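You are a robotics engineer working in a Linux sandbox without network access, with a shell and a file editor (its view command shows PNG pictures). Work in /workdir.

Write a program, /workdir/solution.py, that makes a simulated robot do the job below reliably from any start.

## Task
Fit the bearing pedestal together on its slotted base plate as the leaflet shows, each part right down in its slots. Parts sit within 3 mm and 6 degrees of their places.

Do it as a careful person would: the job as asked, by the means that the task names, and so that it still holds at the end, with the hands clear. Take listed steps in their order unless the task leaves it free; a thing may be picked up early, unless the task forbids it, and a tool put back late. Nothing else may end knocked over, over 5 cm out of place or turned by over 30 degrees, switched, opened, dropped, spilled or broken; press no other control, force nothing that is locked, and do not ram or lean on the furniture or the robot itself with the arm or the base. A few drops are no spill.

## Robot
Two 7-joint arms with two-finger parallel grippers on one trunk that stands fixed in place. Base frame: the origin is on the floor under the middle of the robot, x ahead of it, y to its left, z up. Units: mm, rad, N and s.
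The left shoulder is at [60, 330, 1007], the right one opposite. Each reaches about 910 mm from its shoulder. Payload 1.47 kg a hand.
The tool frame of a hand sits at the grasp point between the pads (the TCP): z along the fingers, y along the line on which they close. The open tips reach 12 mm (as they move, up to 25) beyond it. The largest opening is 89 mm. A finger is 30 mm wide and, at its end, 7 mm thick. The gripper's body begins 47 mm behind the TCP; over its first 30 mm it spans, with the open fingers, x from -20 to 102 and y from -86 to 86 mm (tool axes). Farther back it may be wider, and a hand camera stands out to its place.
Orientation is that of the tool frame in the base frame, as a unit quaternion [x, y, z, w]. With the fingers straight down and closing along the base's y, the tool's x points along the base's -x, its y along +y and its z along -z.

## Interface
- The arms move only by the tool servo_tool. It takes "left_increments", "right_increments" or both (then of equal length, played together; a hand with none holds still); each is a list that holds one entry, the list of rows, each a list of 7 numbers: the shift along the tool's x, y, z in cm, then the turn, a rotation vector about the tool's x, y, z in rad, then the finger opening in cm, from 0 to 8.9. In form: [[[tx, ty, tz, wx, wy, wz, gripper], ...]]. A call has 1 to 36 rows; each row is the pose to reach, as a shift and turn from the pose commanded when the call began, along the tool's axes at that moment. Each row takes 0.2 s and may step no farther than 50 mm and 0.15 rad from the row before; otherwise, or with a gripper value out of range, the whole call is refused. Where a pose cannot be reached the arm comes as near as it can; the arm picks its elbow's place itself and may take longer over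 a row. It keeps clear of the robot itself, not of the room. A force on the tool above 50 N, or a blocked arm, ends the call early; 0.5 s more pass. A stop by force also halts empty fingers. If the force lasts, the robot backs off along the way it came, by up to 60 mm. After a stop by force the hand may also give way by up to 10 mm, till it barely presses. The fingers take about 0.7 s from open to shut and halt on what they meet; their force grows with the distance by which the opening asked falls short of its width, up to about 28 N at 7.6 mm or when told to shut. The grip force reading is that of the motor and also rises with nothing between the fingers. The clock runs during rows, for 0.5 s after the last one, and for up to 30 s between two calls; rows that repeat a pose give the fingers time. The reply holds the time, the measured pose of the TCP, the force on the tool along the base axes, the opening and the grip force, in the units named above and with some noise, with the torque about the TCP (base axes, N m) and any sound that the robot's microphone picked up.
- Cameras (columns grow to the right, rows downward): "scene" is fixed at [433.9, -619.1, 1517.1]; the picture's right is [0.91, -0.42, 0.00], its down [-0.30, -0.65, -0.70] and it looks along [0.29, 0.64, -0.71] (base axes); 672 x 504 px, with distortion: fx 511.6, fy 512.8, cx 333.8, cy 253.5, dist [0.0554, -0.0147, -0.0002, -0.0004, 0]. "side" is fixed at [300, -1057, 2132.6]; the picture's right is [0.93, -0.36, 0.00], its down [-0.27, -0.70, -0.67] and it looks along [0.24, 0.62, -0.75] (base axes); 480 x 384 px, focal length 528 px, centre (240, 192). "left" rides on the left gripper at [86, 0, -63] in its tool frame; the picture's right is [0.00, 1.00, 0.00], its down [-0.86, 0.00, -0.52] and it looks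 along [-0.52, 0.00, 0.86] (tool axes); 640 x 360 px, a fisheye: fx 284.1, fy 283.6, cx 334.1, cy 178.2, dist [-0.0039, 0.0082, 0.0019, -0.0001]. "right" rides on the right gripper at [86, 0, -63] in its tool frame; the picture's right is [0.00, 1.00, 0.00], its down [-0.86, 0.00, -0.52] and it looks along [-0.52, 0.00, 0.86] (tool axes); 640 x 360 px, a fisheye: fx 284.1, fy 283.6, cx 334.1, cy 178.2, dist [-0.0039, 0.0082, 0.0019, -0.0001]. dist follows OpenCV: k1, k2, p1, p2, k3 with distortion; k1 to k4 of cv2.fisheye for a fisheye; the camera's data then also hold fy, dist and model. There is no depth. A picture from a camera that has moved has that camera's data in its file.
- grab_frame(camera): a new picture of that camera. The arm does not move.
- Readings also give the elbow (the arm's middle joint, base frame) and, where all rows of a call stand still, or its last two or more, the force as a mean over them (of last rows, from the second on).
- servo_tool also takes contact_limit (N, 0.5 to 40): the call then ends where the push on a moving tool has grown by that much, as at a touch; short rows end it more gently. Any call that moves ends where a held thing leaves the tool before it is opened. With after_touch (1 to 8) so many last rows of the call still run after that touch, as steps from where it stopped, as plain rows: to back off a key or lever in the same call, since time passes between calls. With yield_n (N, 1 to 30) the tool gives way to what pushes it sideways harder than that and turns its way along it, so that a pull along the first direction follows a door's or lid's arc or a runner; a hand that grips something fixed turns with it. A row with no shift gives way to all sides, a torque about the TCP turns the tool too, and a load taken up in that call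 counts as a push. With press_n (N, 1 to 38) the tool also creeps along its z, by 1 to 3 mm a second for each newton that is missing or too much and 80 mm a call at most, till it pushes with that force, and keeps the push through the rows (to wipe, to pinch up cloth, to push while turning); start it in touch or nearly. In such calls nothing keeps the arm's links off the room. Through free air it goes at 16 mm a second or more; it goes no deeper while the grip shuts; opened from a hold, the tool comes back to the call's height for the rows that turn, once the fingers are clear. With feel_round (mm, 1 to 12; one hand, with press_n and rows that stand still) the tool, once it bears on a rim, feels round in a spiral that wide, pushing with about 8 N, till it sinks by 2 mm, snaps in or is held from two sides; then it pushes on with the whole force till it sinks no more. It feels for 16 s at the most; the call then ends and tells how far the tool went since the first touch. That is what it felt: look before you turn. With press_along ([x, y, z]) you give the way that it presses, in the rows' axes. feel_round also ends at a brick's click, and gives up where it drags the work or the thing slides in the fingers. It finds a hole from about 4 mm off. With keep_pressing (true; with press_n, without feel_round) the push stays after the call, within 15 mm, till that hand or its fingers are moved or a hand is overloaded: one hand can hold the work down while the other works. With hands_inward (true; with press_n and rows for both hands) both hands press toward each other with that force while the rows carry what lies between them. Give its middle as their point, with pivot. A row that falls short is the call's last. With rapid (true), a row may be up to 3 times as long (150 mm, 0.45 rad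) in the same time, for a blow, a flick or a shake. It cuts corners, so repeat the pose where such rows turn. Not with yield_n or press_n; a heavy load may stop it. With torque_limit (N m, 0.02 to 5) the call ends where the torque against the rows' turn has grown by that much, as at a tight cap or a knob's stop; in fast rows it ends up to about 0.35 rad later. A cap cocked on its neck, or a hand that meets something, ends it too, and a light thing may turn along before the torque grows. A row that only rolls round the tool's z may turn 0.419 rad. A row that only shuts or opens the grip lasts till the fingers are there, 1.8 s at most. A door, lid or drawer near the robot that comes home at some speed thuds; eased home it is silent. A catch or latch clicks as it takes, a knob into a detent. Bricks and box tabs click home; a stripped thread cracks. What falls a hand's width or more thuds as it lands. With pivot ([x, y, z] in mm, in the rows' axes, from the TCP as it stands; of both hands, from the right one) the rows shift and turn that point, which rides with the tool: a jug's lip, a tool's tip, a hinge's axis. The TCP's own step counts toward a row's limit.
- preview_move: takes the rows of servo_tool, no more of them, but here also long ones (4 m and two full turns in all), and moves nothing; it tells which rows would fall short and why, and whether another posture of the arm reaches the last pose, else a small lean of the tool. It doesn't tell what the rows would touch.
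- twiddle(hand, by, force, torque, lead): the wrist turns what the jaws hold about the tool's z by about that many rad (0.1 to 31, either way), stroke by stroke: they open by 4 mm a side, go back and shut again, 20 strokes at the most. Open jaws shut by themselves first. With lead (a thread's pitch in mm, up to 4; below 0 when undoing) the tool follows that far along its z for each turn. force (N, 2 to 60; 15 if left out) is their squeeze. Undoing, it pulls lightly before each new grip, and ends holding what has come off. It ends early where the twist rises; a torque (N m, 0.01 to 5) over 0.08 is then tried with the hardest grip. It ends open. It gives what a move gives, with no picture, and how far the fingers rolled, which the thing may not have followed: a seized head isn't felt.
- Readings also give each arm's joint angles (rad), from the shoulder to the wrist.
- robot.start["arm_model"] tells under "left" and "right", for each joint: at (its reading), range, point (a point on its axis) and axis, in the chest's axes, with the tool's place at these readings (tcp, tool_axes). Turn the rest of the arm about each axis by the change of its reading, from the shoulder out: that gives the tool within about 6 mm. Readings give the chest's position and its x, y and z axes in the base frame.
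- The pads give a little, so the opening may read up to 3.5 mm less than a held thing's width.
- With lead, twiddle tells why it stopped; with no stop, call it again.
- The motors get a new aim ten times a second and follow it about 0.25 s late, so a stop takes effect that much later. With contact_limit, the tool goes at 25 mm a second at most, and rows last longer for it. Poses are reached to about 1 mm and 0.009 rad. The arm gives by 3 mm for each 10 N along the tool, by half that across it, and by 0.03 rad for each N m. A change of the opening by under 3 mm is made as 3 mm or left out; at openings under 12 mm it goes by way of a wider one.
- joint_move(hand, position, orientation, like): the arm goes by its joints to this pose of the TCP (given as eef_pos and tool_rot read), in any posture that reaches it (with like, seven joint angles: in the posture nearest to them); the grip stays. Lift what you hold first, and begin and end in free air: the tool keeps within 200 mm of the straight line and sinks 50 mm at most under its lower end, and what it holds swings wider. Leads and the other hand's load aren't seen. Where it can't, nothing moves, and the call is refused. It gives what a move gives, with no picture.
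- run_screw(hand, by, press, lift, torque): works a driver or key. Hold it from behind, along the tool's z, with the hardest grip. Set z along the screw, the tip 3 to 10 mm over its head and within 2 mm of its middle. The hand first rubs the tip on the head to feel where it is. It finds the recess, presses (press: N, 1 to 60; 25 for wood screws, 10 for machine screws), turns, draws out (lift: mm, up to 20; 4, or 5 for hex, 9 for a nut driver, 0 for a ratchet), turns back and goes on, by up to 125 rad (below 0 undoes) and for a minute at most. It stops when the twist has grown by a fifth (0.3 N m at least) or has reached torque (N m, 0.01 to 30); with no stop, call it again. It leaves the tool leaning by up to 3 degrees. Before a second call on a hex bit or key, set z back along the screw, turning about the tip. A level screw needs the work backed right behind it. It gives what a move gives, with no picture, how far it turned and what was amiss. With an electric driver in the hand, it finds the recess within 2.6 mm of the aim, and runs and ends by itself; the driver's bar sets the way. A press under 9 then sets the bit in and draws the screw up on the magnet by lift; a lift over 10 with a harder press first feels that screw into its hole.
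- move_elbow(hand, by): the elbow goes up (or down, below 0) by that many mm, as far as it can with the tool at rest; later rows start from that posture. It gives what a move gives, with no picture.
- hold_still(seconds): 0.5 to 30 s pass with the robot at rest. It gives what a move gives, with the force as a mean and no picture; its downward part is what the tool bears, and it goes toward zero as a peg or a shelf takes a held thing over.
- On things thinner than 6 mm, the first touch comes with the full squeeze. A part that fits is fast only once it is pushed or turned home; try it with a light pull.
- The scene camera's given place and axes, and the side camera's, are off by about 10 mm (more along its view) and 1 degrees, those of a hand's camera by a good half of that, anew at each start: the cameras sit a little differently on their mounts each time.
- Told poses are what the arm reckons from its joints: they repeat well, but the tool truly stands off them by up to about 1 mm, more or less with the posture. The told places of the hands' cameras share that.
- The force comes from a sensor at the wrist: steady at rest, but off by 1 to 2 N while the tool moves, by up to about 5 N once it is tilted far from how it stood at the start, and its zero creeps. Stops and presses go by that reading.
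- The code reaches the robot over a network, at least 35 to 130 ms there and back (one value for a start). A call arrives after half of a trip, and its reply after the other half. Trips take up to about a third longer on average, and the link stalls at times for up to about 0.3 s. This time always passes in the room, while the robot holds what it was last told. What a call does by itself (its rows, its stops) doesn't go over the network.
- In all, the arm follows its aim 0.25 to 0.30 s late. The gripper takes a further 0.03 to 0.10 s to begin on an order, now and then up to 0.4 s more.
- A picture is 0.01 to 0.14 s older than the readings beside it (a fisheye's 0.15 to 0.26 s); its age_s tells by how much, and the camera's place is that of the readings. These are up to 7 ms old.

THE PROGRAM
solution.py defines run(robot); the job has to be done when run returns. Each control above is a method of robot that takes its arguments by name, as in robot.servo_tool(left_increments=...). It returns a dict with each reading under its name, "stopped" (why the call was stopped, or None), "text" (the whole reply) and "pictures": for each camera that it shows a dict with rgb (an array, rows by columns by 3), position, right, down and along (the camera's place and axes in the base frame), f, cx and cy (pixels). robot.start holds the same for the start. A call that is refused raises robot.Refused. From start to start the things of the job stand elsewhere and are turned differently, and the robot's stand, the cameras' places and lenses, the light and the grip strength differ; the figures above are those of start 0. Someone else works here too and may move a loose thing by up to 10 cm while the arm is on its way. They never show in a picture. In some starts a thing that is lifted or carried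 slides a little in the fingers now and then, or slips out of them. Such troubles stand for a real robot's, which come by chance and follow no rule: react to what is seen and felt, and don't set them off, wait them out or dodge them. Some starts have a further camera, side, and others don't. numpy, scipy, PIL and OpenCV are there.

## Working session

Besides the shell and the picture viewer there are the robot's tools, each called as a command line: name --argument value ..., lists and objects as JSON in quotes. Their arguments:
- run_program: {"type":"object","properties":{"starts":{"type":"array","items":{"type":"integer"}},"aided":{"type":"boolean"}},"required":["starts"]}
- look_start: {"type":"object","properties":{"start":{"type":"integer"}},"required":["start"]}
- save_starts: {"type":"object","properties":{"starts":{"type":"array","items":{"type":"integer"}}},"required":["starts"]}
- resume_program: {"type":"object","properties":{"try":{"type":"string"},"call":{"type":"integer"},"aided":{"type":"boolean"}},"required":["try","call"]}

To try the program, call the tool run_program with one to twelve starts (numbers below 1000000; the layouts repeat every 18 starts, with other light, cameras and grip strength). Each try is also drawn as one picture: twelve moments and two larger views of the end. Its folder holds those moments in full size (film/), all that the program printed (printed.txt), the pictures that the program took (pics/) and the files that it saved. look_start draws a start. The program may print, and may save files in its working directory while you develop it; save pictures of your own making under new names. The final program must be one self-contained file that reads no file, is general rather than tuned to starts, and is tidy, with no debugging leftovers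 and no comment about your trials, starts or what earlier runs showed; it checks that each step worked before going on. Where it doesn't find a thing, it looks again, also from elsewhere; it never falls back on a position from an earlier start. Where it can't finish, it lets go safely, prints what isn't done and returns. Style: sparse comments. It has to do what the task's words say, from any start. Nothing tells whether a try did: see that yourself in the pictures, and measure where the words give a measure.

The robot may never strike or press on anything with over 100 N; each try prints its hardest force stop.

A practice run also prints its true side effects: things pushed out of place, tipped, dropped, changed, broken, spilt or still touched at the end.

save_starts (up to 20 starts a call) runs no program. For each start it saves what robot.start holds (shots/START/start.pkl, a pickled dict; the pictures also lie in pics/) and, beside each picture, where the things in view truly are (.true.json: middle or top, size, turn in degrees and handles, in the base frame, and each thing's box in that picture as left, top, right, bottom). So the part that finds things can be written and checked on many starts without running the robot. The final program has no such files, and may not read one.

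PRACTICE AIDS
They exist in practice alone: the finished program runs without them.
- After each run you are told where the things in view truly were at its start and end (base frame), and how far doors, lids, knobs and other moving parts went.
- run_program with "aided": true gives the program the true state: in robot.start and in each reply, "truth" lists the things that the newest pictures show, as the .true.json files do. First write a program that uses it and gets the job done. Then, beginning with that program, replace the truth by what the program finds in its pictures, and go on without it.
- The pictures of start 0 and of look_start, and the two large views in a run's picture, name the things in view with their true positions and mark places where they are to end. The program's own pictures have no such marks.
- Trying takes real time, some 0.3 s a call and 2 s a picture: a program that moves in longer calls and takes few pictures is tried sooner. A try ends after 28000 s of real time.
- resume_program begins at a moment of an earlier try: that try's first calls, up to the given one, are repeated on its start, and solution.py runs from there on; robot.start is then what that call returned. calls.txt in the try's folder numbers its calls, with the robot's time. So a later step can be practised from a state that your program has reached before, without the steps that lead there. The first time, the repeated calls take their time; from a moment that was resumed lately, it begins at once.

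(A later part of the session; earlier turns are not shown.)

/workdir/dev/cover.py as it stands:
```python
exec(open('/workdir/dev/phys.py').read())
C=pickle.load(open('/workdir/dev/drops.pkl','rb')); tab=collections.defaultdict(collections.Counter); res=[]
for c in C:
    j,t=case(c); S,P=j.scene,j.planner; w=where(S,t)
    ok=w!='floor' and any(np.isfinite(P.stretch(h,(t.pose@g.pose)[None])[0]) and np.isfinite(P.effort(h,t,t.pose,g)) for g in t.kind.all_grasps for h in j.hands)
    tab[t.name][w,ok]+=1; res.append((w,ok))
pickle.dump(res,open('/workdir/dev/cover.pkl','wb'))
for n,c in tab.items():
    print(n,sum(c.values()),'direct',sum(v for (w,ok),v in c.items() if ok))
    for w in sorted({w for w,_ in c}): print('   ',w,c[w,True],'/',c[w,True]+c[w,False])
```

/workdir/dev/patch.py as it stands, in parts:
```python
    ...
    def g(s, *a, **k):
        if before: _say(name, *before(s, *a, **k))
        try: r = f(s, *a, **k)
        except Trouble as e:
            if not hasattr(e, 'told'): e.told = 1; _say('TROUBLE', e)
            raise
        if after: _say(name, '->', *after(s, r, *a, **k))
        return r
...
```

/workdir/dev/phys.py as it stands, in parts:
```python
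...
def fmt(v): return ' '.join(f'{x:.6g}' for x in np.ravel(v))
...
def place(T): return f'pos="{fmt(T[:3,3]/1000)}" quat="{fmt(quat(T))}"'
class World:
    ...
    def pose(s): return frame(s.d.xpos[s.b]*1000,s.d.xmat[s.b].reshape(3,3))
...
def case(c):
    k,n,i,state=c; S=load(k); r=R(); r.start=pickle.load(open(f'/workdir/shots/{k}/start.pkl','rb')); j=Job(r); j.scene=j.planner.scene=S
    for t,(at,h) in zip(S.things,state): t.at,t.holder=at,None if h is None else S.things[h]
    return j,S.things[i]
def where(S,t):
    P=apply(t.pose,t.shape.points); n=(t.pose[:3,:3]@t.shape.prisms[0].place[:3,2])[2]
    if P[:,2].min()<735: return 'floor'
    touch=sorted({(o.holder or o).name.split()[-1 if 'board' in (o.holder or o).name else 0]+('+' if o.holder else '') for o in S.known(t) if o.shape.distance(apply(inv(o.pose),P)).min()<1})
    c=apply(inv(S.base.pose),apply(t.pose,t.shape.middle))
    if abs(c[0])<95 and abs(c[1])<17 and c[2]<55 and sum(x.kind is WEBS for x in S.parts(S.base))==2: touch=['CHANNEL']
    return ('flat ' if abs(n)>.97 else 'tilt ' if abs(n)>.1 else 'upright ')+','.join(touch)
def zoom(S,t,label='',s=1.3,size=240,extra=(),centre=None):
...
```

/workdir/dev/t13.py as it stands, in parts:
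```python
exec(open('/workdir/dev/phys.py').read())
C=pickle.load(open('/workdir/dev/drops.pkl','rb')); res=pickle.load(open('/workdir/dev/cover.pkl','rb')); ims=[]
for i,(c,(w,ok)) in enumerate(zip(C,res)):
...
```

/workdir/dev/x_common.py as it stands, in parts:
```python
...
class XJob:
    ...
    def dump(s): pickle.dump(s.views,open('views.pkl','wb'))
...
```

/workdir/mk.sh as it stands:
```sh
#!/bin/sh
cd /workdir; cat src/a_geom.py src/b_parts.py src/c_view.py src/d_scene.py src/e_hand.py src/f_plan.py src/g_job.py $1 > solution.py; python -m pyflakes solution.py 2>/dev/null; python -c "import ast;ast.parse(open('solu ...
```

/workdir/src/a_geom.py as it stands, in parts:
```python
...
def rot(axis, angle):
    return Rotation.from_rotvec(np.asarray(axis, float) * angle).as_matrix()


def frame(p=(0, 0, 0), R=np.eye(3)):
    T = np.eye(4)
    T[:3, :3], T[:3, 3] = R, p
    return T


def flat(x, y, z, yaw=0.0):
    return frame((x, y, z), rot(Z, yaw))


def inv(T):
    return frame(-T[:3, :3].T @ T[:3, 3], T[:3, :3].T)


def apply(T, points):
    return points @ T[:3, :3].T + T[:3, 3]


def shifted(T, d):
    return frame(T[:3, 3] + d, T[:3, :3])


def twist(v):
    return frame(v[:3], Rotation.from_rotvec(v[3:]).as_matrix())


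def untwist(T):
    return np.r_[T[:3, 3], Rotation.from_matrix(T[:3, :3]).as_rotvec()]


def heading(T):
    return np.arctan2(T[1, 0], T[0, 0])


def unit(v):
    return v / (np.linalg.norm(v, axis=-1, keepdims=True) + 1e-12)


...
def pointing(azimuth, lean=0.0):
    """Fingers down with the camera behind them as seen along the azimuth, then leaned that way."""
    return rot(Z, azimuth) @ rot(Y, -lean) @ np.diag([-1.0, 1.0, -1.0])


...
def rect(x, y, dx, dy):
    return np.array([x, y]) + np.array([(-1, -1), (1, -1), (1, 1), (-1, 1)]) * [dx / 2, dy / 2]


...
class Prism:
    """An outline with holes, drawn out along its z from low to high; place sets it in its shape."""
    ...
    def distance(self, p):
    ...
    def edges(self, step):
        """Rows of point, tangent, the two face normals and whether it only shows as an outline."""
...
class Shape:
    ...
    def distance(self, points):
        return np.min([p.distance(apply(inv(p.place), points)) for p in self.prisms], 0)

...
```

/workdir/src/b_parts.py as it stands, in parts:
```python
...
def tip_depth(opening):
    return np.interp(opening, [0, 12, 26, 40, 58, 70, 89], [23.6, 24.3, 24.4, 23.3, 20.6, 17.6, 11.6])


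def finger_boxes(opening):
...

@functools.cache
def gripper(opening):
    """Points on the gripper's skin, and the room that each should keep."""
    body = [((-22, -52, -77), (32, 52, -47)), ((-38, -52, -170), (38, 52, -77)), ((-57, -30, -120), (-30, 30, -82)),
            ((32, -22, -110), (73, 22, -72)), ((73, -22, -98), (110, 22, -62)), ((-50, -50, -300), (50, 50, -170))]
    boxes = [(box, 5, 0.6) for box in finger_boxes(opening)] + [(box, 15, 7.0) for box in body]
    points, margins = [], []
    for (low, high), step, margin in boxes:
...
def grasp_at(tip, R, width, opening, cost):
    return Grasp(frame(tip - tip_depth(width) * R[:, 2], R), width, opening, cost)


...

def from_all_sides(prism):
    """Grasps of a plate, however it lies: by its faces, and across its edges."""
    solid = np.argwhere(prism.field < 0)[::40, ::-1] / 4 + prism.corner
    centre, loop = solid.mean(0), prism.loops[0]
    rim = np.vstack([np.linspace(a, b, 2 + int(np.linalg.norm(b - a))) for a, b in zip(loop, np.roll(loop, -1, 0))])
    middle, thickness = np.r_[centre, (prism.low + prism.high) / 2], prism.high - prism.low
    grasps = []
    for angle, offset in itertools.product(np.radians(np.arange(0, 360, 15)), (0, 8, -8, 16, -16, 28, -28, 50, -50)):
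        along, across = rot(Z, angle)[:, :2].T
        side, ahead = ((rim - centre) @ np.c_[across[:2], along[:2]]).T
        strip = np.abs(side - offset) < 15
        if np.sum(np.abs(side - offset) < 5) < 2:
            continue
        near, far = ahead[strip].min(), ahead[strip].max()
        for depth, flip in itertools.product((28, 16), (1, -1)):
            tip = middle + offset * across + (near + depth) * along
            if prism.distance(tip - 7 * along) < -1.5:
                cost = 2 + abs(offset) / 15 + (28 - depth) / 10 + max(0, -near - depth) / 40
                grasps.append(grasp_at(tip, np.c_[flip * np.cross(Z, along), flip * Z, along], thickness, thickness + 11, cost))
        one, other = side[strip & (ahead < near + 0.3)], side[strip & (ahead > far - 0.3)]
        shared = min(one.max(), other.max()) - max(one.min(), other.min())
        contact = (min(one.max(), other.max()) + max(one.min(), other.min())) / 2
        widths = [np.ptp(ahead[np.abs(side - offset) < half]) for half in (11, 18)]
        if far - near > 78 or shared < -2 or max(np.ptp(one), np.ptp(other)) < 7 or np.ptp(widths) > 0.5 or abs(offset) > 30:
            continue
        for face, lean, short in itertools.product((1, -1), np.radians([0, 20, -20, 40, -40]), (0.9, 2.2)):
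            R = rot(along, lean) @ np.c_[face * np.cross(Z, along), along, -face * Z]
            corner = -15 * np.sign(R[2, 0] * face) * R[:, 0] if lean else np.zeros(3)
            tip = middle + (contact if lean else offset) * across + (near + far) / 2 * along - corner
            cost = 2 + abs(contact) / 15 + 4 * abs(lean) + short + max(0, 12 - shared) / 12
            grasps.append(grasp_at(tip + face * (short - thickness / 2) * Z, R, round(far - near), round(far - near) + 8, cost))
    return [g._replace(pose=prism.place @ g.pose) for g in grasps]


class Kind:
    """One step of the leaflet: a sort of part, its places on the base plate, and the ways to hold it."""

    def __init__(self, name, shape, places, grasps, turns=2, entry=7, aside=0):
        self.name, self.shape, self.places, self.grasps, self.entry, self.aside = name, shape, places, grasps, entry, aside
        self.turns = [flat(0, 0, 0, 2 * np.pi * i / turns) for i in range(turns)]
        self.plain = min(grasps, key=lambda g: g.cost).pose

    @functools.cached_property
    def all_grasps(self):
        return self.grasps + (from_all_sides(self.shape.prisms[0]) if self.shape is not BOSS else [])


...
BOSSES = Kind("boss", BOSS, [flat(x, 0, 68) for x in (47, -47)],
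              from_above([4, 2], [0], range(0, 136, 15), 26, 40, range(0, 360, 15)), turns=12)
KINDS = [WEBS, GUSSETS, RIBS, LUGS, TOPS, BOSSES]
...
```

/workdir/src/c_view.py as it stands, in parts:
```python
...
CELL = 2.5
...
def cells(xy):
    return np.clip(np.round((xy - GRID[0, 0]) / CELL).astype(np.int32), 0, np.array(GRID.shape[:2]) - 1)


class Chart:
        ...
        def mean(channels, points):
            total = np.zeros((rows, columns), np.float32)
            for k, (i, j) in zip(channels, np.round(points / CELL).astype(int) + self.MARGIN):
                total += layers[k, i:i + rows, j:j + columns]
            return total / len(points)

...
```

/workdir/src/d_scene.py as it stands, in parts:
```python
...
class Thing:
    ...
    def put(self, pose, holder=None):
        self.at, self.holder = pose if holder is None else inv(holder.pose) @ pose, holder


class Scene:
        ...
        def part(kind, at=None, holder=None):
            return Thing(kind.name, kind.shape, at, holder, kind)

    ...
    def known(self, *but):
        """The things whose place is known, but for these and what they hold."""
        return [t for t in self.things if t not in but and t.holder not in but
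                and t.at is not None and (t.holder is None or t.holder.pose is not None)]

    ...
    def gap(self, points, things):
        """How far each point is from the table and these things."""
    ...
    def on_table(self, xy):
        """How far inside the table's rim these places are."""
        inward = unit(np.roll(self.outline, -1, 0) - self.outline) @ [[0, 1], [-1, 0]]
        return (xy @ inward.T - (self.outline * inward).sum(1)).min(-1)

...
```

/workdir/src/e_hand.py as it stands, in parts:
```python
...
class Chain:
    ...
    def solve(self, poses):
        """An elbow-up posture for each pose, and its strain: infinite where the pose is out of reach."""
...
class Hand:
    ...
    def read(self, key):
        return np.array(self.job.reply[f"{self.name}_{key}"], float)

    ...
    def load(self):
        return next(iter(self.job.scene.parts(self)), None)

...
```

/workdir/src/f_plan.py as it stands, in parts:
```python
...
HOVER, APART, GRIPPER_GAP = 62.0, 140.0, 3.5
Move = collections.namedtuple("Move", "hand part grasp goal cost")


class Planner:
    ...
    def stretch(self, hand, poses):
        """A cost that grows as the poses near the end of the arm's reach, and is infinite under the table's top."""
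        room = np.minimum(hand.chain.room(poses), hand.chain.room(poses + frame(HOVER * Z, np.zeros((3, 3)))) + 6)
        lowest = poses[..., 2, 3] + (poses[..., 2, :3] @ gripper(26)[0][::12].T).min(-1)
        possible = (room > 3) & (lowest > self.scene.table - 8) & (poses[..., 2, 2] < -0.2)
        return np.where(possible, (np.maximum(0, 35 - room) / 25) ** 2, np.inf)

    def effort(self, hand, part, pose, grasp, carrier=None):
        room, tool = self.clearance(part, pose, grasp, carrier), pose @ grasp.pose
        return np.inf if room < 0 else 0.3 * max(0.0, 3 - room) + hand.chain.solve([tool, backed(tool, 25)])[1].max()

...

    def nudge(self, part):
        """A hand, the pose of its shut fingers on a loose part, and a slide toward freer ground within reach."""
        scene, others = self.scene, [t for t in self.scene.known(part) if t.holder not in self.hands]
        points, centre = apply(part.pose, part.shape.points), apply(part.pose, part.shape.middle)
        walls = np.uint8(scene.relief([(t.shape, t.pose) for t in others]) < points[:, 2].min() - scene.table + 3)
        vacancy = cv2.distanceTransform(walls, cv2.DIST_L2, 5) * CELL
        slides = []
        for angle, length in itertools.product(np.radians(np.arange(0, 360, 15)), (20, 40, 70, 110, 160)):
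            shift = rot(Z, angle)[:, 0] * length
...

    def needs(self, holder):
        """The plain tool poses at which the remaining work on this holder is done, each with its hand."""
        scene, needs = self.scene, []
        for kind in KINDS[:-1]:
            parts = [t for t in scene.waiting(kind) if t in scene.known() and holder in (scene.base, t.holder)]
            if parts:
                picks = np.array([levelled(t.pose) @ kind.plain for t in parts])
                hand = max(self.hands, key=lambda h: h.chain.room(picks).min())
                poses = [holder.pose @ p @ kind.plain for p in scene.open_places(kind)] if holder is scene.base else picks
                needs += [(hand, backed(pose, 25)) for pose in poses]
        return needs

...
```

View /workdir/pics/hard.png

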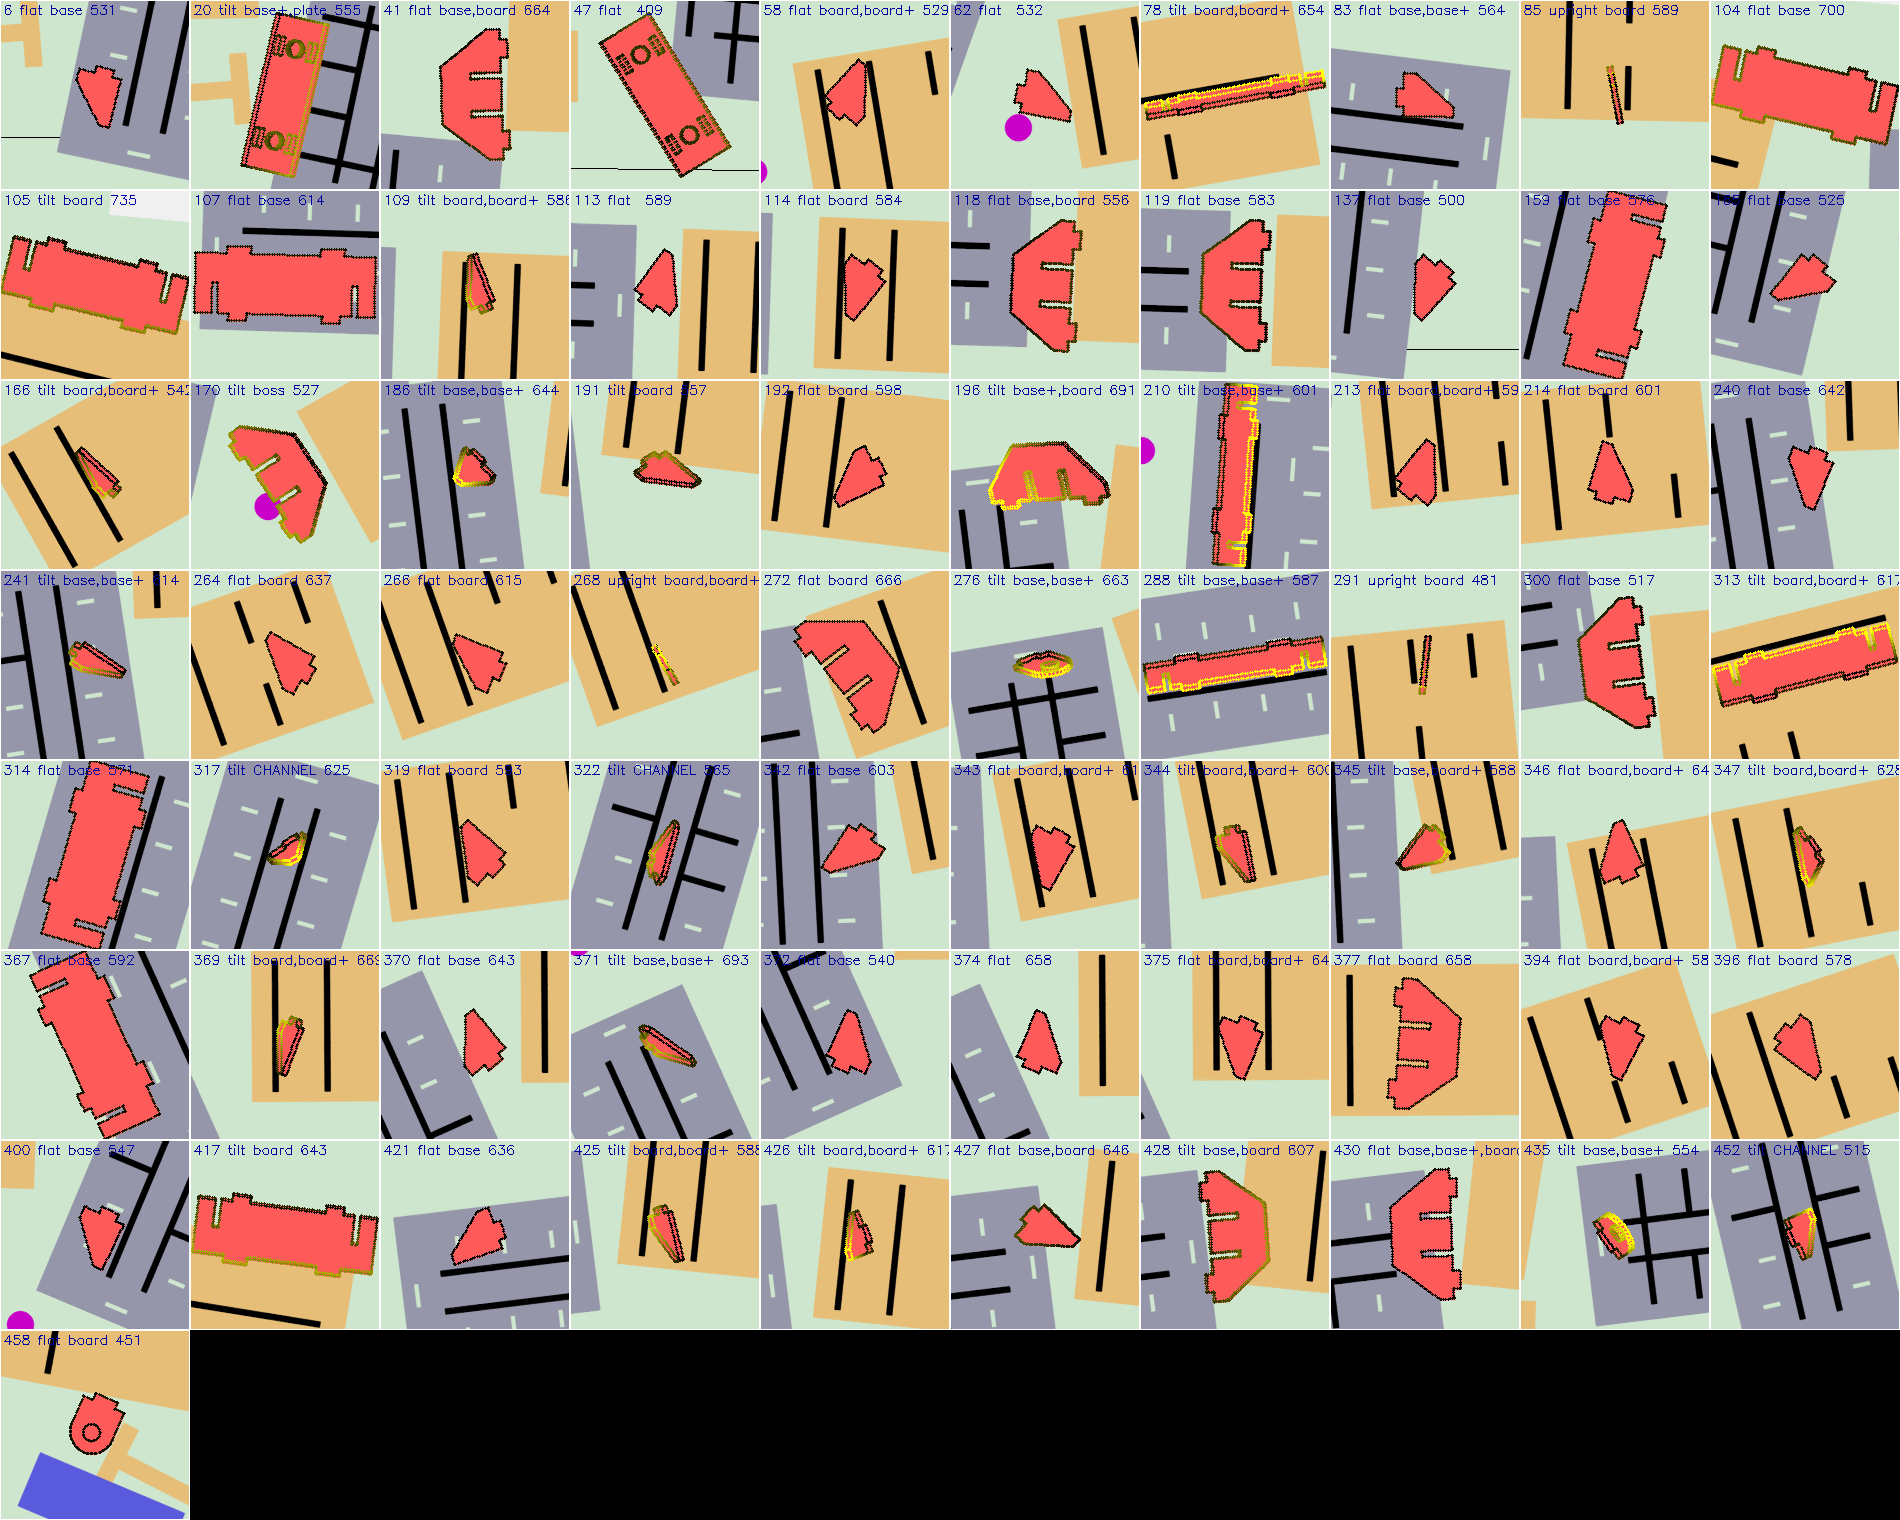

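```bash
cd /workdir; cp -r src old/src_ctx4; python - <<'E'
import re
p='src/b_parts.py'; s=open(p).read()
a=s.index('def from_all_sides'); b=s.index('class Kind')
s=s[:a]+'''def from_all_sides(prism):
    """Grasps of a plate, however it lies: by its faces, and across its edges."""
    solid = np.argwhere(prism.field < 0)[::40, ::-1] / 4 + prism.corner
    centre, loop = solid.mean(0), prism.loops[0]
    sides = np.roll(loop, -1, 0) - loop
    rim = np.vstack([np.linspace(a, a + side, 2 + int(np.linalg.norm(side))) for a, side in zip(loop, sides)])
    middle, thickness = np.r_[centre, (prism.low + prism.high) / 2], prism.high - prism.low
    normals = {round(np.degrees(np.arctan2(y, x)) + turn) % 360 for x, y in sides if np.hypot(x, y) > 20 for turn in (90, 270)}
    grasps = {}

    def add(tip, R, width, opening, cost):
        grasps.setdefault((*tip.round(), *R.round(2).flat, opening), grasp_at(tip, R, width, opening, cost))

    for angle, offset in itertools.product(np.radians(sorted({*range(0, 360, 15), *normals})), (0, 8, -8, 16, -16, 28, -28, 50, -50)):
        along, across = rot(Z, angle)[:, :2].T
        side, ahead = ((rim - centre) @ np.c_[across[:2], along[:2]]).T
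        strip = np.abs(side - offset) < 15
        if np.sum(np.abs(side - offset) < 5) < 2:
            continue
        near, far = ahead[strip].min(), ahead[strip].max()
        for depth, flip in itertools.product((28, 16), (1, -1)):
            tip = middle + offset * across + (near + depth) * along
            if prism.distance(tip - 7 * along) < -1.5:
                cost = 2 + abs(offset) / 15 + (28 - depth) / 10 + max(0, -near - depth) / 40
                add(tip, np.c_[flip * np.cross(Z, along), flip * Z, along], thickness, thickness + 11, cost)
        one, other = side[strip & (ahead < near + 0.4)], side[strip & (ahead > far - 0.4)]
        first, last = max(one.min(), other.min()), min(one.max(), other.max())
        widths = [np.ptp(ahead[np.abs(side - offset) < half]) for half in (12, 18)]
        if far - near > 78 or last - first < -2 or max(np.ptp(one), np.ptp(other)) < 7 or np.ptp(widths) > 0.5 or abs(offset) > 30:
            continue
        contact, width = (first + last) / 2, round(far - near)
        for face, lean, short, play in itertools.product((1, -1), np.radians(range(-80, 81, 20)), (-5, 0.9, 2.2), (8, 4)):
            R = rot(along, lean) @ np.c_[face * np.cross(Z, along), along, -face * Z]
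            corner = -15 * np.sign(R[2, 0] * face) * R[:, 0] if lean else np.zeros(3)
            tip = middle + (contact if lean else offset) * across + (near + far) / 2 * along - corner
            cost = 4 + abs(contact) / 15 + min(2, 4 * abs(lean)) * (short > 0) + max(0, short) + max(0, 12 - last + first) / 12 - play / 4
            add(tip + face * (short - thickness / 2) * Z, R, width, width + play, cost)
    return [g._replace(pose=prism.place @ g.pose) for g in grasps.values()]


'''+s[b:]
s=s.replace('''@functools.cache
def gripper(opening):''','''@functools.cache
def fingers(opening):
    return Shape(*(Prism(rect(*(low + high)[:2] / 2, *(high - low)[:2]), low[2], high[2]) for low, high in finger_boxes(opening)))


@functools.cache
def gripper(opening):''')
open(p,'w').write(s)
E
python - <<'E'
exec(open('/workdir/dev/d0.py').read())
for k in KINDS:
    t=time.time(); g=k.all_grasps; print(k.name,len(g),collections.Counter(x.width for x in g),round(time.time()-t,2))
print(len(gripper(0)[0]))
E
time python dev/cover.py | grep direct
```

```text
web 2076 Counter({60: 1080, 5: 564, 74: 432}) 0.13
gusset 1450 Counter({5: 466, 43: 456, 40: 264, 57: 264}) 0.14
rib 1732 Counter({60: 1080, 5: 652}) 0.12
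lug 2394 Counter({44: 1296, 59: 696, 5: 402}) 0.16
top plate 2200 Counter({58: 1712, 8: 488}) 0.13
boss 1104 Counter({26: 1104}) 0.0
2172
web 72 direct 61
gusset 144 direct 114
rib 72 direct 58
lug 72 direct 67
top plate 36 direct 34
boss 72 direct 14
real	2m5.578s
user	2m3.825s
sys	0m0.290s
```

```bash
cd /workdir; python - <<'E'
p='src/f_plan.py'; s=open(p).read()
a=s.index('    def nudge(self, part):'); b=s.index('    def needs(self, holder):')
s=s[:a]+'''    def slides(self, part, others):
        """Straight ways for a loose part toward freer ground within reach: cost, bearing and length."""
        scene, points, centre = self.scene, apply(part.pose, part.shape.points), apply(part.pose, part.shape.middle)
        relief = scene.relief([(t.shape, t.pose) for t in others])
        vacancy = {level: cv2.distanceTransform(np.uint8(relief < level + 3), cv2.DIST_L2, 5) * CELL for level in (0, 8, 18)}
        nearest = min((scene.base, scene.large, scene.small), key=lambda t: t.shape.distance(apply(inv(t.pose), centre)))
        slides = []
        for bearing in heading(nearest.pose) + np.radians(np.arange(0, 360, 15)):
            path = np.arange(0, 225, 5)[:, None] * rot(Z, bearing)[:, 0]
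            gaps = scene.gap(points[::2] + path[:, None] + 2 * Z, others).min(1)
            blocked = np.cumsum(np.clip(min(gaps[0], 0) - gaps, 0, 2))
            for i in (4, 7, 10, 14, 19, 25, 33, 44):
                end, middle = (points + path[i])[:, :2], (centre + path[i])[:2]
                level = min(vacancy, key=lambda level: abs(level - relief[tuple(cells(middle))]))
                cramped = np.maximum(0, 22 - vacancy[level][tuple(cells(end).T)])
                far = min(np.linalg.norm(middle - hand.chain.points[0, :2]) for hand in self.hands)
                if scene.on_table(middle) > 40:
                    slides.append((cramped.mean() / 2 + cramped.max() / 8 + max(0, far - 660) / 12 + i / 16 + blocked[i] / 2
                                   + max(0, 70 - scene.on_table(middle)) / 15, bearing, 5 * i))
        return slides

    def presses(self, part):
        """Poses of the shut fingers on the face of a plate that lies flat on the table."""
        points, skin = apply(part.pose, part.shape.points), gripper(0)[0]
        if part.kind is BOSSES or points[:, 2].max() > self.scene.table + 2 * part.shape.half.min() + 3:
            return
        for azimuth, lean, offset in itertools.product(range(0, 360, 30), (0, 15, 30, 45), (0, 0.35, -0.35)):
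            R = pointing(*np.radians([azimuth, lean]))
            tip = skin[skin @ R[2] < (skin @ R[2]).min() + 0.1].mean(0)
            face = apply(part.pose, part.shape.middle + offset * part.shape.half * X) + part.shape.half.min() * Z
            yield Nudge(lean / 30 + 3 * abs(offset), frame(face - R @ tip, R), 0.0, True)

    def pushes(self, part, bearing):
        """Poses of the shut fingers just behind a part that is to go this way."""
        axes = flat(*apply(part.pose, part.shape.middle)[:2], 0, bearing)
        ahead, side, height = apply(inv(axes) @ part.pose, part.shape.points).T
        levels = np.arange(max(height.min(), self.scene.table) + 1.8, height.max() - 2, 8)
        for azimuth, lean, level in itertools.product(np.radians(range(0, 360, 30)), (0, 15, 30), levels):
            R = pointing(azimuth, np.radians(lean))
            skin = gripper(0)[0] @ R.T
            rise = level - skin[:, 2].min()
            foot = skin[skin[:, 2] + rise < height.max() + 1]
            offsets = np.arange(-26, 27, 2)
            outside = np.maximum(foot[:, 1].min() + offsets[:, None] - side, side - foot[:, 1].max() - offsets[:, None])
            met = np.where((outside < -1) & (height > level + 2), ahead, np.inf)
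            for offset, beside, row in zip(offsets, outside, met):
                if np.isfinite(row.min()):
                    touching, start = side[row < row.min() + 4], ahead[beside < 2].min() - 3
                    cost = (max(touching.min(), -touching.max(), 0) / 6 + abs(offset) / 20 + lean / 30
                            + (level - levels[0]) / 25 + 0.5 * np.cos(azimuth) ** 2 + 0.7 * abs(np.sin(2 * azimuth)))
                    yield Nudge(0.3 + cost, axes @ frame((start - foot[:, 0].max(), offset, rise), R), row.min() - start, False)

    def nudge(self, part):
        """A hand, where its shut fingers begin, and their stroke, for a loose part that can't be gripped as it lies."""
        scene, others = self.scene, [t for t in self.scene.known(part) if t.holder not in self.hands]
        skin, margins = gripper(0)
        self.failures[part] += 1
        rng, spread = np.random.default_rng(self.failures[part]), 0.8 * (self.failures[part] - 1)

        def free(poses, step):
            points = skin[::step] @ poses[:, :3, :3].transpose(0, 2, 1) + poses[:, None, :3, 3]
            return (scene.gap(points, others) - margins[::step]).min(1) > 0.2

        @functools.cache
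        def starts(bearing):
            nudges = sorted([*self.presses(part), *self.pushes(part, bearing)], key=lambda n: n.cost)
            poses = np.array([n.tool for n in nudges]).reshape(-1, 4, 4)
            usable = np.isfinite([self.stretch(hand, poses) for hand in self.hands]).any(0)
            usable[usable] = free(poses[usable], 23)
            return list(itertools.compress(nudges, usable))

        best, least = None, np.inf
        slides = sorted((cost + spread * rng.random(), *rest) for cost, *rest in self.slides(part, others))
        for cost, bearing, length in slides[:70]:
            way = rot(Z, bearing)[:, 0]
            for nudge in starts(bearing)[:150] if cost < least else ():
                if cost + nudge.cost >= least:
                    break
                stroke = way * (length + nudge.lead)
                poses = np.array([shifted(nudge.tool, s * stroke) for s in np.linspace(0, 1, 2 + length // 8)]
                                 + [shifted(nudge.tool, s * stroke + z * Z) for s in (0, 1) for z in (15, 35)])
                if free(poses, 23).all() and free(poses, 1).all():
                    for hand in self.hands:
                        total = cost + nudge.cost + self.stretch(hand, poses).max()
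                        if not hand.load and total < least and hand.chain.solve(poses[::3])[1].max() < 3:
                            best, least = (hand, nudge, stroke), total
        return best

'''+s[b:]
s=s.replace('''Move = collections.namedtuple("Move", "hand part grasp goal cost")
''','''Move = collections.namedtuple("Move", "hand part grasp goal cost")
Nudge = collections.namedtuple("Nudge", "cost tool lead presses")
''')
open(p,'w').write(s)
E
cat >> dev/phys.py <<'E'
def graspable(j,t):
    P=j.planner; G=t.kind.all_grasps; poses=np.array([g.pose for g in G]); best=None
    for h in j.hands:
        st=P.stretch(h,t.pose@poses)+[g.cost for g in G]
        for i in np.argsort(st):
            if not np.isfinite(st[i]): break
            if np.isfinite(P.effort(h,t,t.pose,G[i])):
                if best is None or st[i]<best[0]: best=(st[i],h,G[i])
                break
    return best
def hand_xml(T,opening,closing=False):
    def geoms(boxes): return ''.join(f'<geom type="box" density="100" friction=".5" pos="{fmt((a+b)/2000)}" size="{fmt((b-a)/2000)}"/>' for a,b in boxes)
    B=finger_boxes(opening); Rt=T[:3,:3].T
    J=''.join(f'<joint name="h{i}" type="slide" axis="{fmt(Rt[:,i])}" damping="80" armature="1"/>' for i in range(3))
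    F=''.join(f'<body gravcomp="1"><joint name="f{i}" type="slide" axis="0 {s} 0" damping="200" armature=".2"/>{geoms(B[4*i:4*i+3])}</body>' for i,s in enumerate((-1,1))) if closing else geoms(B[:3]+B[4:7])
    act=''.join(f'<position joint="h{i}" kp="1500"/>' for i in range(3))+('<motor joint="f0"/><motor joint="f1"/>' if closing else '')
    eq='<equality><joint joint1="f0" joint2="f1" solref="0.004 1"/></equality>' if closing else ''
    return f'<body name="hand" gravcomp="1" {place(T)}>{J}<inertial mass=".3" pos="0 0 0" diaginertia=".01 .01 .01"/>{F}</body>',f'<actuator>{act}</actuator>{eq}'
def go(W,to,limit=99,speed=40):
    a=W.d.ctrl[:3].copy(); n=int(np.linalg.norm(to/1000-a)*1000/speed*100)+1; way=unit(to/1000-a)
    for i in range(n):
        W.d.ctrl[:3]=a+(to/1000-a)*(i+1)/n; mujoco.mj_step(W.m,W.d,10)
        if (W.d.actuator_force[:3]-80*W.d.qvel[-W.m.nu:][:3])@way>limit: W.d.ctrl[:3]=W.d.qpos[-W.m.nu:][:3]; return True
    mujoco.mj_step(W.m,W.d,200)
def do_nudge(S,t,n,stroke,rng):
    T=shifted(n.tool,35*Z+rng.normal(0,.5,3)); W=World(S,t,*hand_xml(T,0))
    if n.presses: go(W,-45*Z,4); here=W.d.qpos[-3:]*1000-8.7*Z; go(W,here); go(W,here+stroke); stopped=False
    else: stopped=go(W,-35*Z,4); here=W.d.ctrl[:3]*1000; stopped=go(W,here+stroke,6) or stopped
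    go(W,W.d.ctrl[:3]*1000+60*Z,speed=100); mujoco.mj_step(W.m,W.d,500); return W.pose().copy(),stopped
def do_grasp(S,t,g,rng):
    T=t.pose@g.pose@twist(np.r_[rng.normal(0,.5,3),rng.normal(0,.01,3)]); T=shifted(T,(tip_depth(g.width)-tip_depth(g.opening))*T[:3,2]*0)
    x,top=hand_xml(T@frame((tip_depth(g.width)-tip_depth(g.opening))*Z),g.opening,True); W=World(S,t,x,top)
    W.d.ctrl[3:]=10; mujoco.mj_step(W.m,W.d,500); W.d.ctrl[3:]=28; mujoco.mj_step(W.m,W.d,200)
    op=g.opening-W.d.qpos[-2:].sum()*1000; hit=go(W,110*Z,30,speed=100)
    return op,untwist(inv(shifted(t.pose,110*Z))@W.pose()),hit
E
cat > dev/rescue.py <<'E'
exec(open('/workdir/dev/phys.py').read())
C=pickle.load(open('/workdir/dev/drops.pkl','rb')); res=pickle.load(open('/workdir/dev/cover.pkl','rb')); rng=np.random.default_rng(0); half=int(sys.argv[1]); only=list(map(int,sys.argv[2:]))
for i,(c,(w,ok)) in enumerate(zip(C,res)):
    if (i in only if only else i%2==half and not ok and w!='floor' and c[1]<11):
        j,t=case(c); S,P=j.scene,j.planner; log=[]; ims=[]; t0=time.time(); good=False
        for k in range(6):
            r=P.nudge(t)
            if r is None: log.append('none'); ims.append(zoom(S,t,f'{i} none',1.0,240)); break
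            h,n,stroke=r; sk=apply(n.tool,gripper(0)[0]); sk=sk[sk[:,2]<sk[:,2].min()+6]
            ims.append(zoom(S,t,f'{i} {where(S,t)}',1.0,240,[(sk,(0,0,255)),(sk+stroke,(0,160,0))]))
            E,stopped=do_nudge(S,t,n,stroke,rng); log.append(f"{'P' if n.presses else 'S'}{np.linalg.norm(stroke):.0f}>{np.linalg.norm(apply(E,t.shape.middle)-apply(t.pose,t.shape.middle)):.0f}{'!' if stopped else ''}"); t.put(E)
            if where(S,t)=='floor': log.append('FLOOR'); break
            if graspable(j,t): good=True; break
        print(i,t.name,w,good,log,f'{time.time()-t0:.0f}s',flush=True); pickle.dump(ims,open(f'/tmp/res{i}.pkl','wb'))
E
export OMP_NUM_THREADS=1; (python dev/rescue.py 0 > /tmp/r0.txt 2>&1 & python dev/rescue.py 1 > /tmp/r1.txt 2>&1; wait); sort -n /tmp/r0.txt /tmp/r1.txt
```

```text
20 top plate tilt base+,plate True ['S38>31', 'S23>15'] 4s
41 rib flat base,board True ['S54>39'] 2s
47 top plate flat  True ['S27>3', 'S143>0', 'S27>1', 'S41>19'] 10s
58 gusset flat board,board+ True ['S99>73'] 1s
62 gusset flat  True ['P35>33'] 1s
78 web tilt board,board+ False ['S27>0', 'S27>0', 'S23>0', 'S30>0', 'S30>0', 'S38>10'] 82s
83 gusset flat base,base+ True ['S99>73'] 2s
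104 web flat base True ['S38>23', 'S53>48'] 5s
105 web tilt board False ['S53>37', 'S38>25', 'S23>8', 'S23>0', 'S23>0', 'S23>0'] 21s
107 web flat base True ['S30>17'] 3s
109 gusset tilt board,board+ True ['S168>60!', 'S101>1!', 'S101>0!', 'S101>0!', 'S24>20', 'S130>90!'] 7s
113 gusset flat  True ['P125>121'] 1s
114 gusset flat board True ['S129>115'] 1s
119 rib flat base True ['S73>46'] 1s
137 gusset flat base True ['P35>33'] 1s
159 web flat base True ['S23>18', 'S23>18', 'S23>18', 'S23>18', 'S53>49'] 10s
170 rib tilt boss True ['S129>107'] 1s
191 gusset tilt board True ['S40>10'] 5s
210 web tilt base,base+ False ['S24>0', 'S24>0', 'S24>0', 'S24>0', 'S24>0', 'S24>0'] 62s
213 gusset flat board,board+ True ['S99>16!', 'S76>45'] 2s
240 gusset flat base True ['S23>21'] 1s
241 gusset tilt base,base+ True ['S38>43', 'S39>34'] 8s
266 gusset flat board True ['S101>69'] 1s
272 rib flat board True ['S53>47', 'S24>14', 'S23>17'] 9s
288 web tilt base,base+ False ['S24>0', 'S24>0', 'S24>0', 'S24>0', 'S24>0', 'S24>0'] 76s
300 rib flat base True ['S53>41'] 3s
313 web tilt board,board+ True ['S223>184'] 11s
314 web flat base True ['S73>68', 'S23>18'] 4s
317 gusset tilt CHANNEL False ['S76>39', 'S25>0', 'S23>19', 'S73>1!', 'S73>2!', 'S73>1!'] 41s
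319 gusset flat board True ['S129>82'] 1s
322 gusset tilt CHANNEL False ['S26>0', 'S24>0', 'S24>0', 'S24>0', 'S103>41!', 'S23>0'] 75s
343 gusset flat board,board+ True ['S99>91'] 1s
344 gusset tilt board,board+ True ['S98>74'] 2s
346 gusset flat board,board+ True ['S169>41!'] 2s
347 gusset tilt board,board+ True ['S168>122'] 11s
367 web flat base True ['S23>18', 'S23>20', 'S23>19'] 7s
369 gusset tilt board,board+ True ['S98>51', 'S53>42'] 5s
371 gusset tilt base,base+ True ['S53>41', 'S24>21', 'S23>18'] 5s
372 gusset flat base True ['S53>50'] 2s
374 gusset flat  True ['P20>18'] 1s
375 gusset flat board,board+ True ['S73>66'] 1s
396 gusset flat board True ['S55>39'] 2s
400 gusset flat base True ['S39>36', 'S23>18'] 9s
417 web tilt board False ['S23>17', 'S36>4', 'S23>16', 'S29>9', 'S26>9', 'S23>16'] 16s
421 gusset flat base True ['S54>50'] 2s
425 gusset tilt board,board+ True ['S98>74', 'P20>18'] 2s
426 gusset tilt board,board+ True ['S168>118', 'S53>10'] 6s
428 rib tilt base,board False ['S23>12', 'S23>18', 'S23>15', 'S38>33', 'S118>0', 'S38>28'] 17s
430 rib flat base,base+,board True ['S56>43'] 1s
452 gusset tilt CHANNEL True ['S128>38!', 'S147>2', 'S99>80'] 7s
458 lug flat board True ['P95>92'] 1s
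```

```bash
cd /workdir; ls; wc -l src/*; cat mk.sh; cat dev/patch.py
```

```text
dev
dump.py
mk.sh
old
pics
runs
shots
solution.py
src
start0
  183 src/a_geom.py
  163 src/b_parts.py
  335 src/c_view.py
  190 src/d_scene.py
  230 src/e_hand.py
  304 src/f_plan.py
  480 src/g_job.py
 1885 total
#!/bin/sh
cd /workdir; cat src/a_geom.py src/b_parts.py src/c_view.py src/d_scene.py src/e_hand.py src/f_plan.py src/g_job.py $1 > solution.py; python -m pyflakes solution.py 2>/dev/null; python -c "import ast;ast.parse(open('solution.py').read())"; wc -l solution.py


# ---- development only
import pickle, time, traceback
np.set_printoptions(suppress=True, linewidth=200, precision=2)
_log = open('log.txt', 'w'); _n = [0]; _views = open('views.pkl', 'wb')
def _fmt(w):
    if isinstance(w, np.ndarray) and w.shape == (6,): return str(w * [1, 1, 1, 57.3, 57.3, 57.3])
    if isinstance(w, np.ndarray) and w.shape == (4, 4): return f"{w[:3,3].round(1)} yaw {np.degrees(heading(w)):.1f} up {np.degrees(w[2,:2]).round(1)}"
    return f'{w:.2f}' if isinstance(w, float) else str(w)
def _say(*w): print(f'[{_n[0]}]', *map(_fmt, w), file=_log, flush=True)
Job.note = lambda s, *w: _say('   ', *w)
_call = Job.call
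def call(s, c, **k):
    _n[0] += 1
    try: return _call(s, c, **k)
    finally:
        if s.reply['stopped'] and ('contact_limit' not in k and 'feel_round' not in k or 'touch' not in s.reply['stopped'] and 'sank' not in s.reply['stopped'] and 'as was asked' not in s.reply['stopped']) or 'eard' in s.reply['text'] or 'sound' in s.reply['text']: _say('  !!', c, s.reply['stopped'], [l for l in s.reply['text'].split('\n') if 'eard' in l or 'sound' in l])
Job.call = call
_look = Hand.look
def look(h):
    v = _look(h); _n[0] += 1; v.n = _n[0]
    pickle.dump((v.n, h.name, {**v.picture, 'rgb': None}, h.read('eef_pos'), h.opening, h.mount, [(t.at, t.holder and t.holder.name) for t in h.job.scene.things], [x.pose for x in h.job.hands], h.job.scene.outline), _views); _views.flush()
    return v
Hand.look = look
def _wrap(cls, name, before=None, after=None):
    f = getattr(cls, name)
    def g(s, *a, **k):
        if before: _say(name, *before(s, *a, **k))
        try: r = f(s, *a, **k)
        except Trouble as e:
            if not hasattr(e, 'told'): e.told = 1; _say('TROUBLE', e)
            raise
        if after: _say(name, '->', *after(s, r, *a, **k))
        return r
    setattr(cls, name, g)
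_wrap(Job, 'take_hold', lambda s, m: (m.hand.name, m.part.name, m.part.pose, 'grasp', m.grasp.pose[:3, 3], m.grasp.pose[:3, 2], m.grasp.width, m.grasp.cost, 'goal', m.goal), lambda s, r, m: (r, m.hand.opening, untwist(inv(m.hand.pose) @ m.part.pose @ m.grasp.pose), m.hand.read('wrist_force')))
_wrap(Job, 'seat', lambda s, h, p: (h.name, h.load.name, p))
_wrap(Job, 'hand_over', lambda s, m: (m.hand.name, m.grasp.pose[:3, 3], m.grasp.pose[:3, 2], m.grasp.width), lambda s, r, m: (m.hand.opening, m.hand.read('wrist_force')))
_wrap(Job, 'seek', lambda s, t, c: (t.name, len(c.views)), lambda s, r, t, c: (t.at, t.holder and t.holder.name))
_wrap(Scene, 'candidates', None, lambda s, r, t, c: [x for f in r[:4] for x in (' |', f.share, f.count, apply(f.pose, t.shape.middle).round())])
_wrap(Job, 'inspect')
_wrap(Job, 'examine', lambda s, h: (h.name,))
_wrap(Planner, 'nudge', None, lambda s, r, p: (r[0].name, r[1], r[2]) if r else (None,))
_wrap(Job, 'look_closer', None, lambda s, r, p, T: (p.name, p.at))
_wrap(Job, 'park', lambda s, p, r=(): (p.name,))
_wrap(Job, 'drag', lambda s, h, d: (h.name, d, h.pose), lambda s, r, h, d: (h.pose,))
_wrap(Job, 'calibrate', None, lambda s, r, h, o: (h.name, r and len(r), untwist(inv(NOMINAL_MOUNT) @ h.mount)))
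_wrap(Job, 'review', None, lambda s, r, v=None: [x for t in s.scene.things if t.holder is None for x in ('\n     ', t.name, t.at)])
_wrap(Job, 'advance')
_settle = Scene.settle
def settle(s, t, p, V, span):
    f = _settle(s, t, p, V, span)
    if len(V) == 1 and V[0].n == _n[0] and t.at is not None: _say('    locate', t.name, f.share, f.count, untwist(inv(p) @ f.pose))
    return f
Scene.settle = settle
_run = run
def run(robot):
    t0 = time.time()
    try: _run(robot)
    except Exception: traceback.print_exc(); traceback.print_exc(file=_log)
    finally: _say('real', time.time() - t0, 'cpu', time.process_time(), 'MB', __import__('resource').getrusage(0).ru_maxrss >> 10)

def _resume(run_name, n):
    """for resume_program: the believed state at the last look up to call n"""
    global run
    def run(robot):
        job = Job(robot); f = open(f'/workdir/runs/{run_name}/views.pkl', 'rb'); recs = []
        while True:
            try: recs.append(pickle.load(f))
            except EOFError: break
        for r in recs: job.hands[r[1] == 'right'].mount = r[5]
        r = [r for r in recs if r[0] <= n][-1]; S = job.scene; S.outline = r[8]; _n[0] = n
        by = {t.name: t for t in S.things[:6]}
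        for t, (at, holder) in zip(S.things, r[6]): t.at, t.holder = (at, by.get(holder)) if holder not in HANDS else (None, None)
        try:
            _hook(job)
            job.assemble()
        except Trouble as e: print('Not finished', e)
        except Exception: traceback.print_exc(); traceback.print_exc(file=_log)
        job.finish()
def _hook(job): job.review()
```

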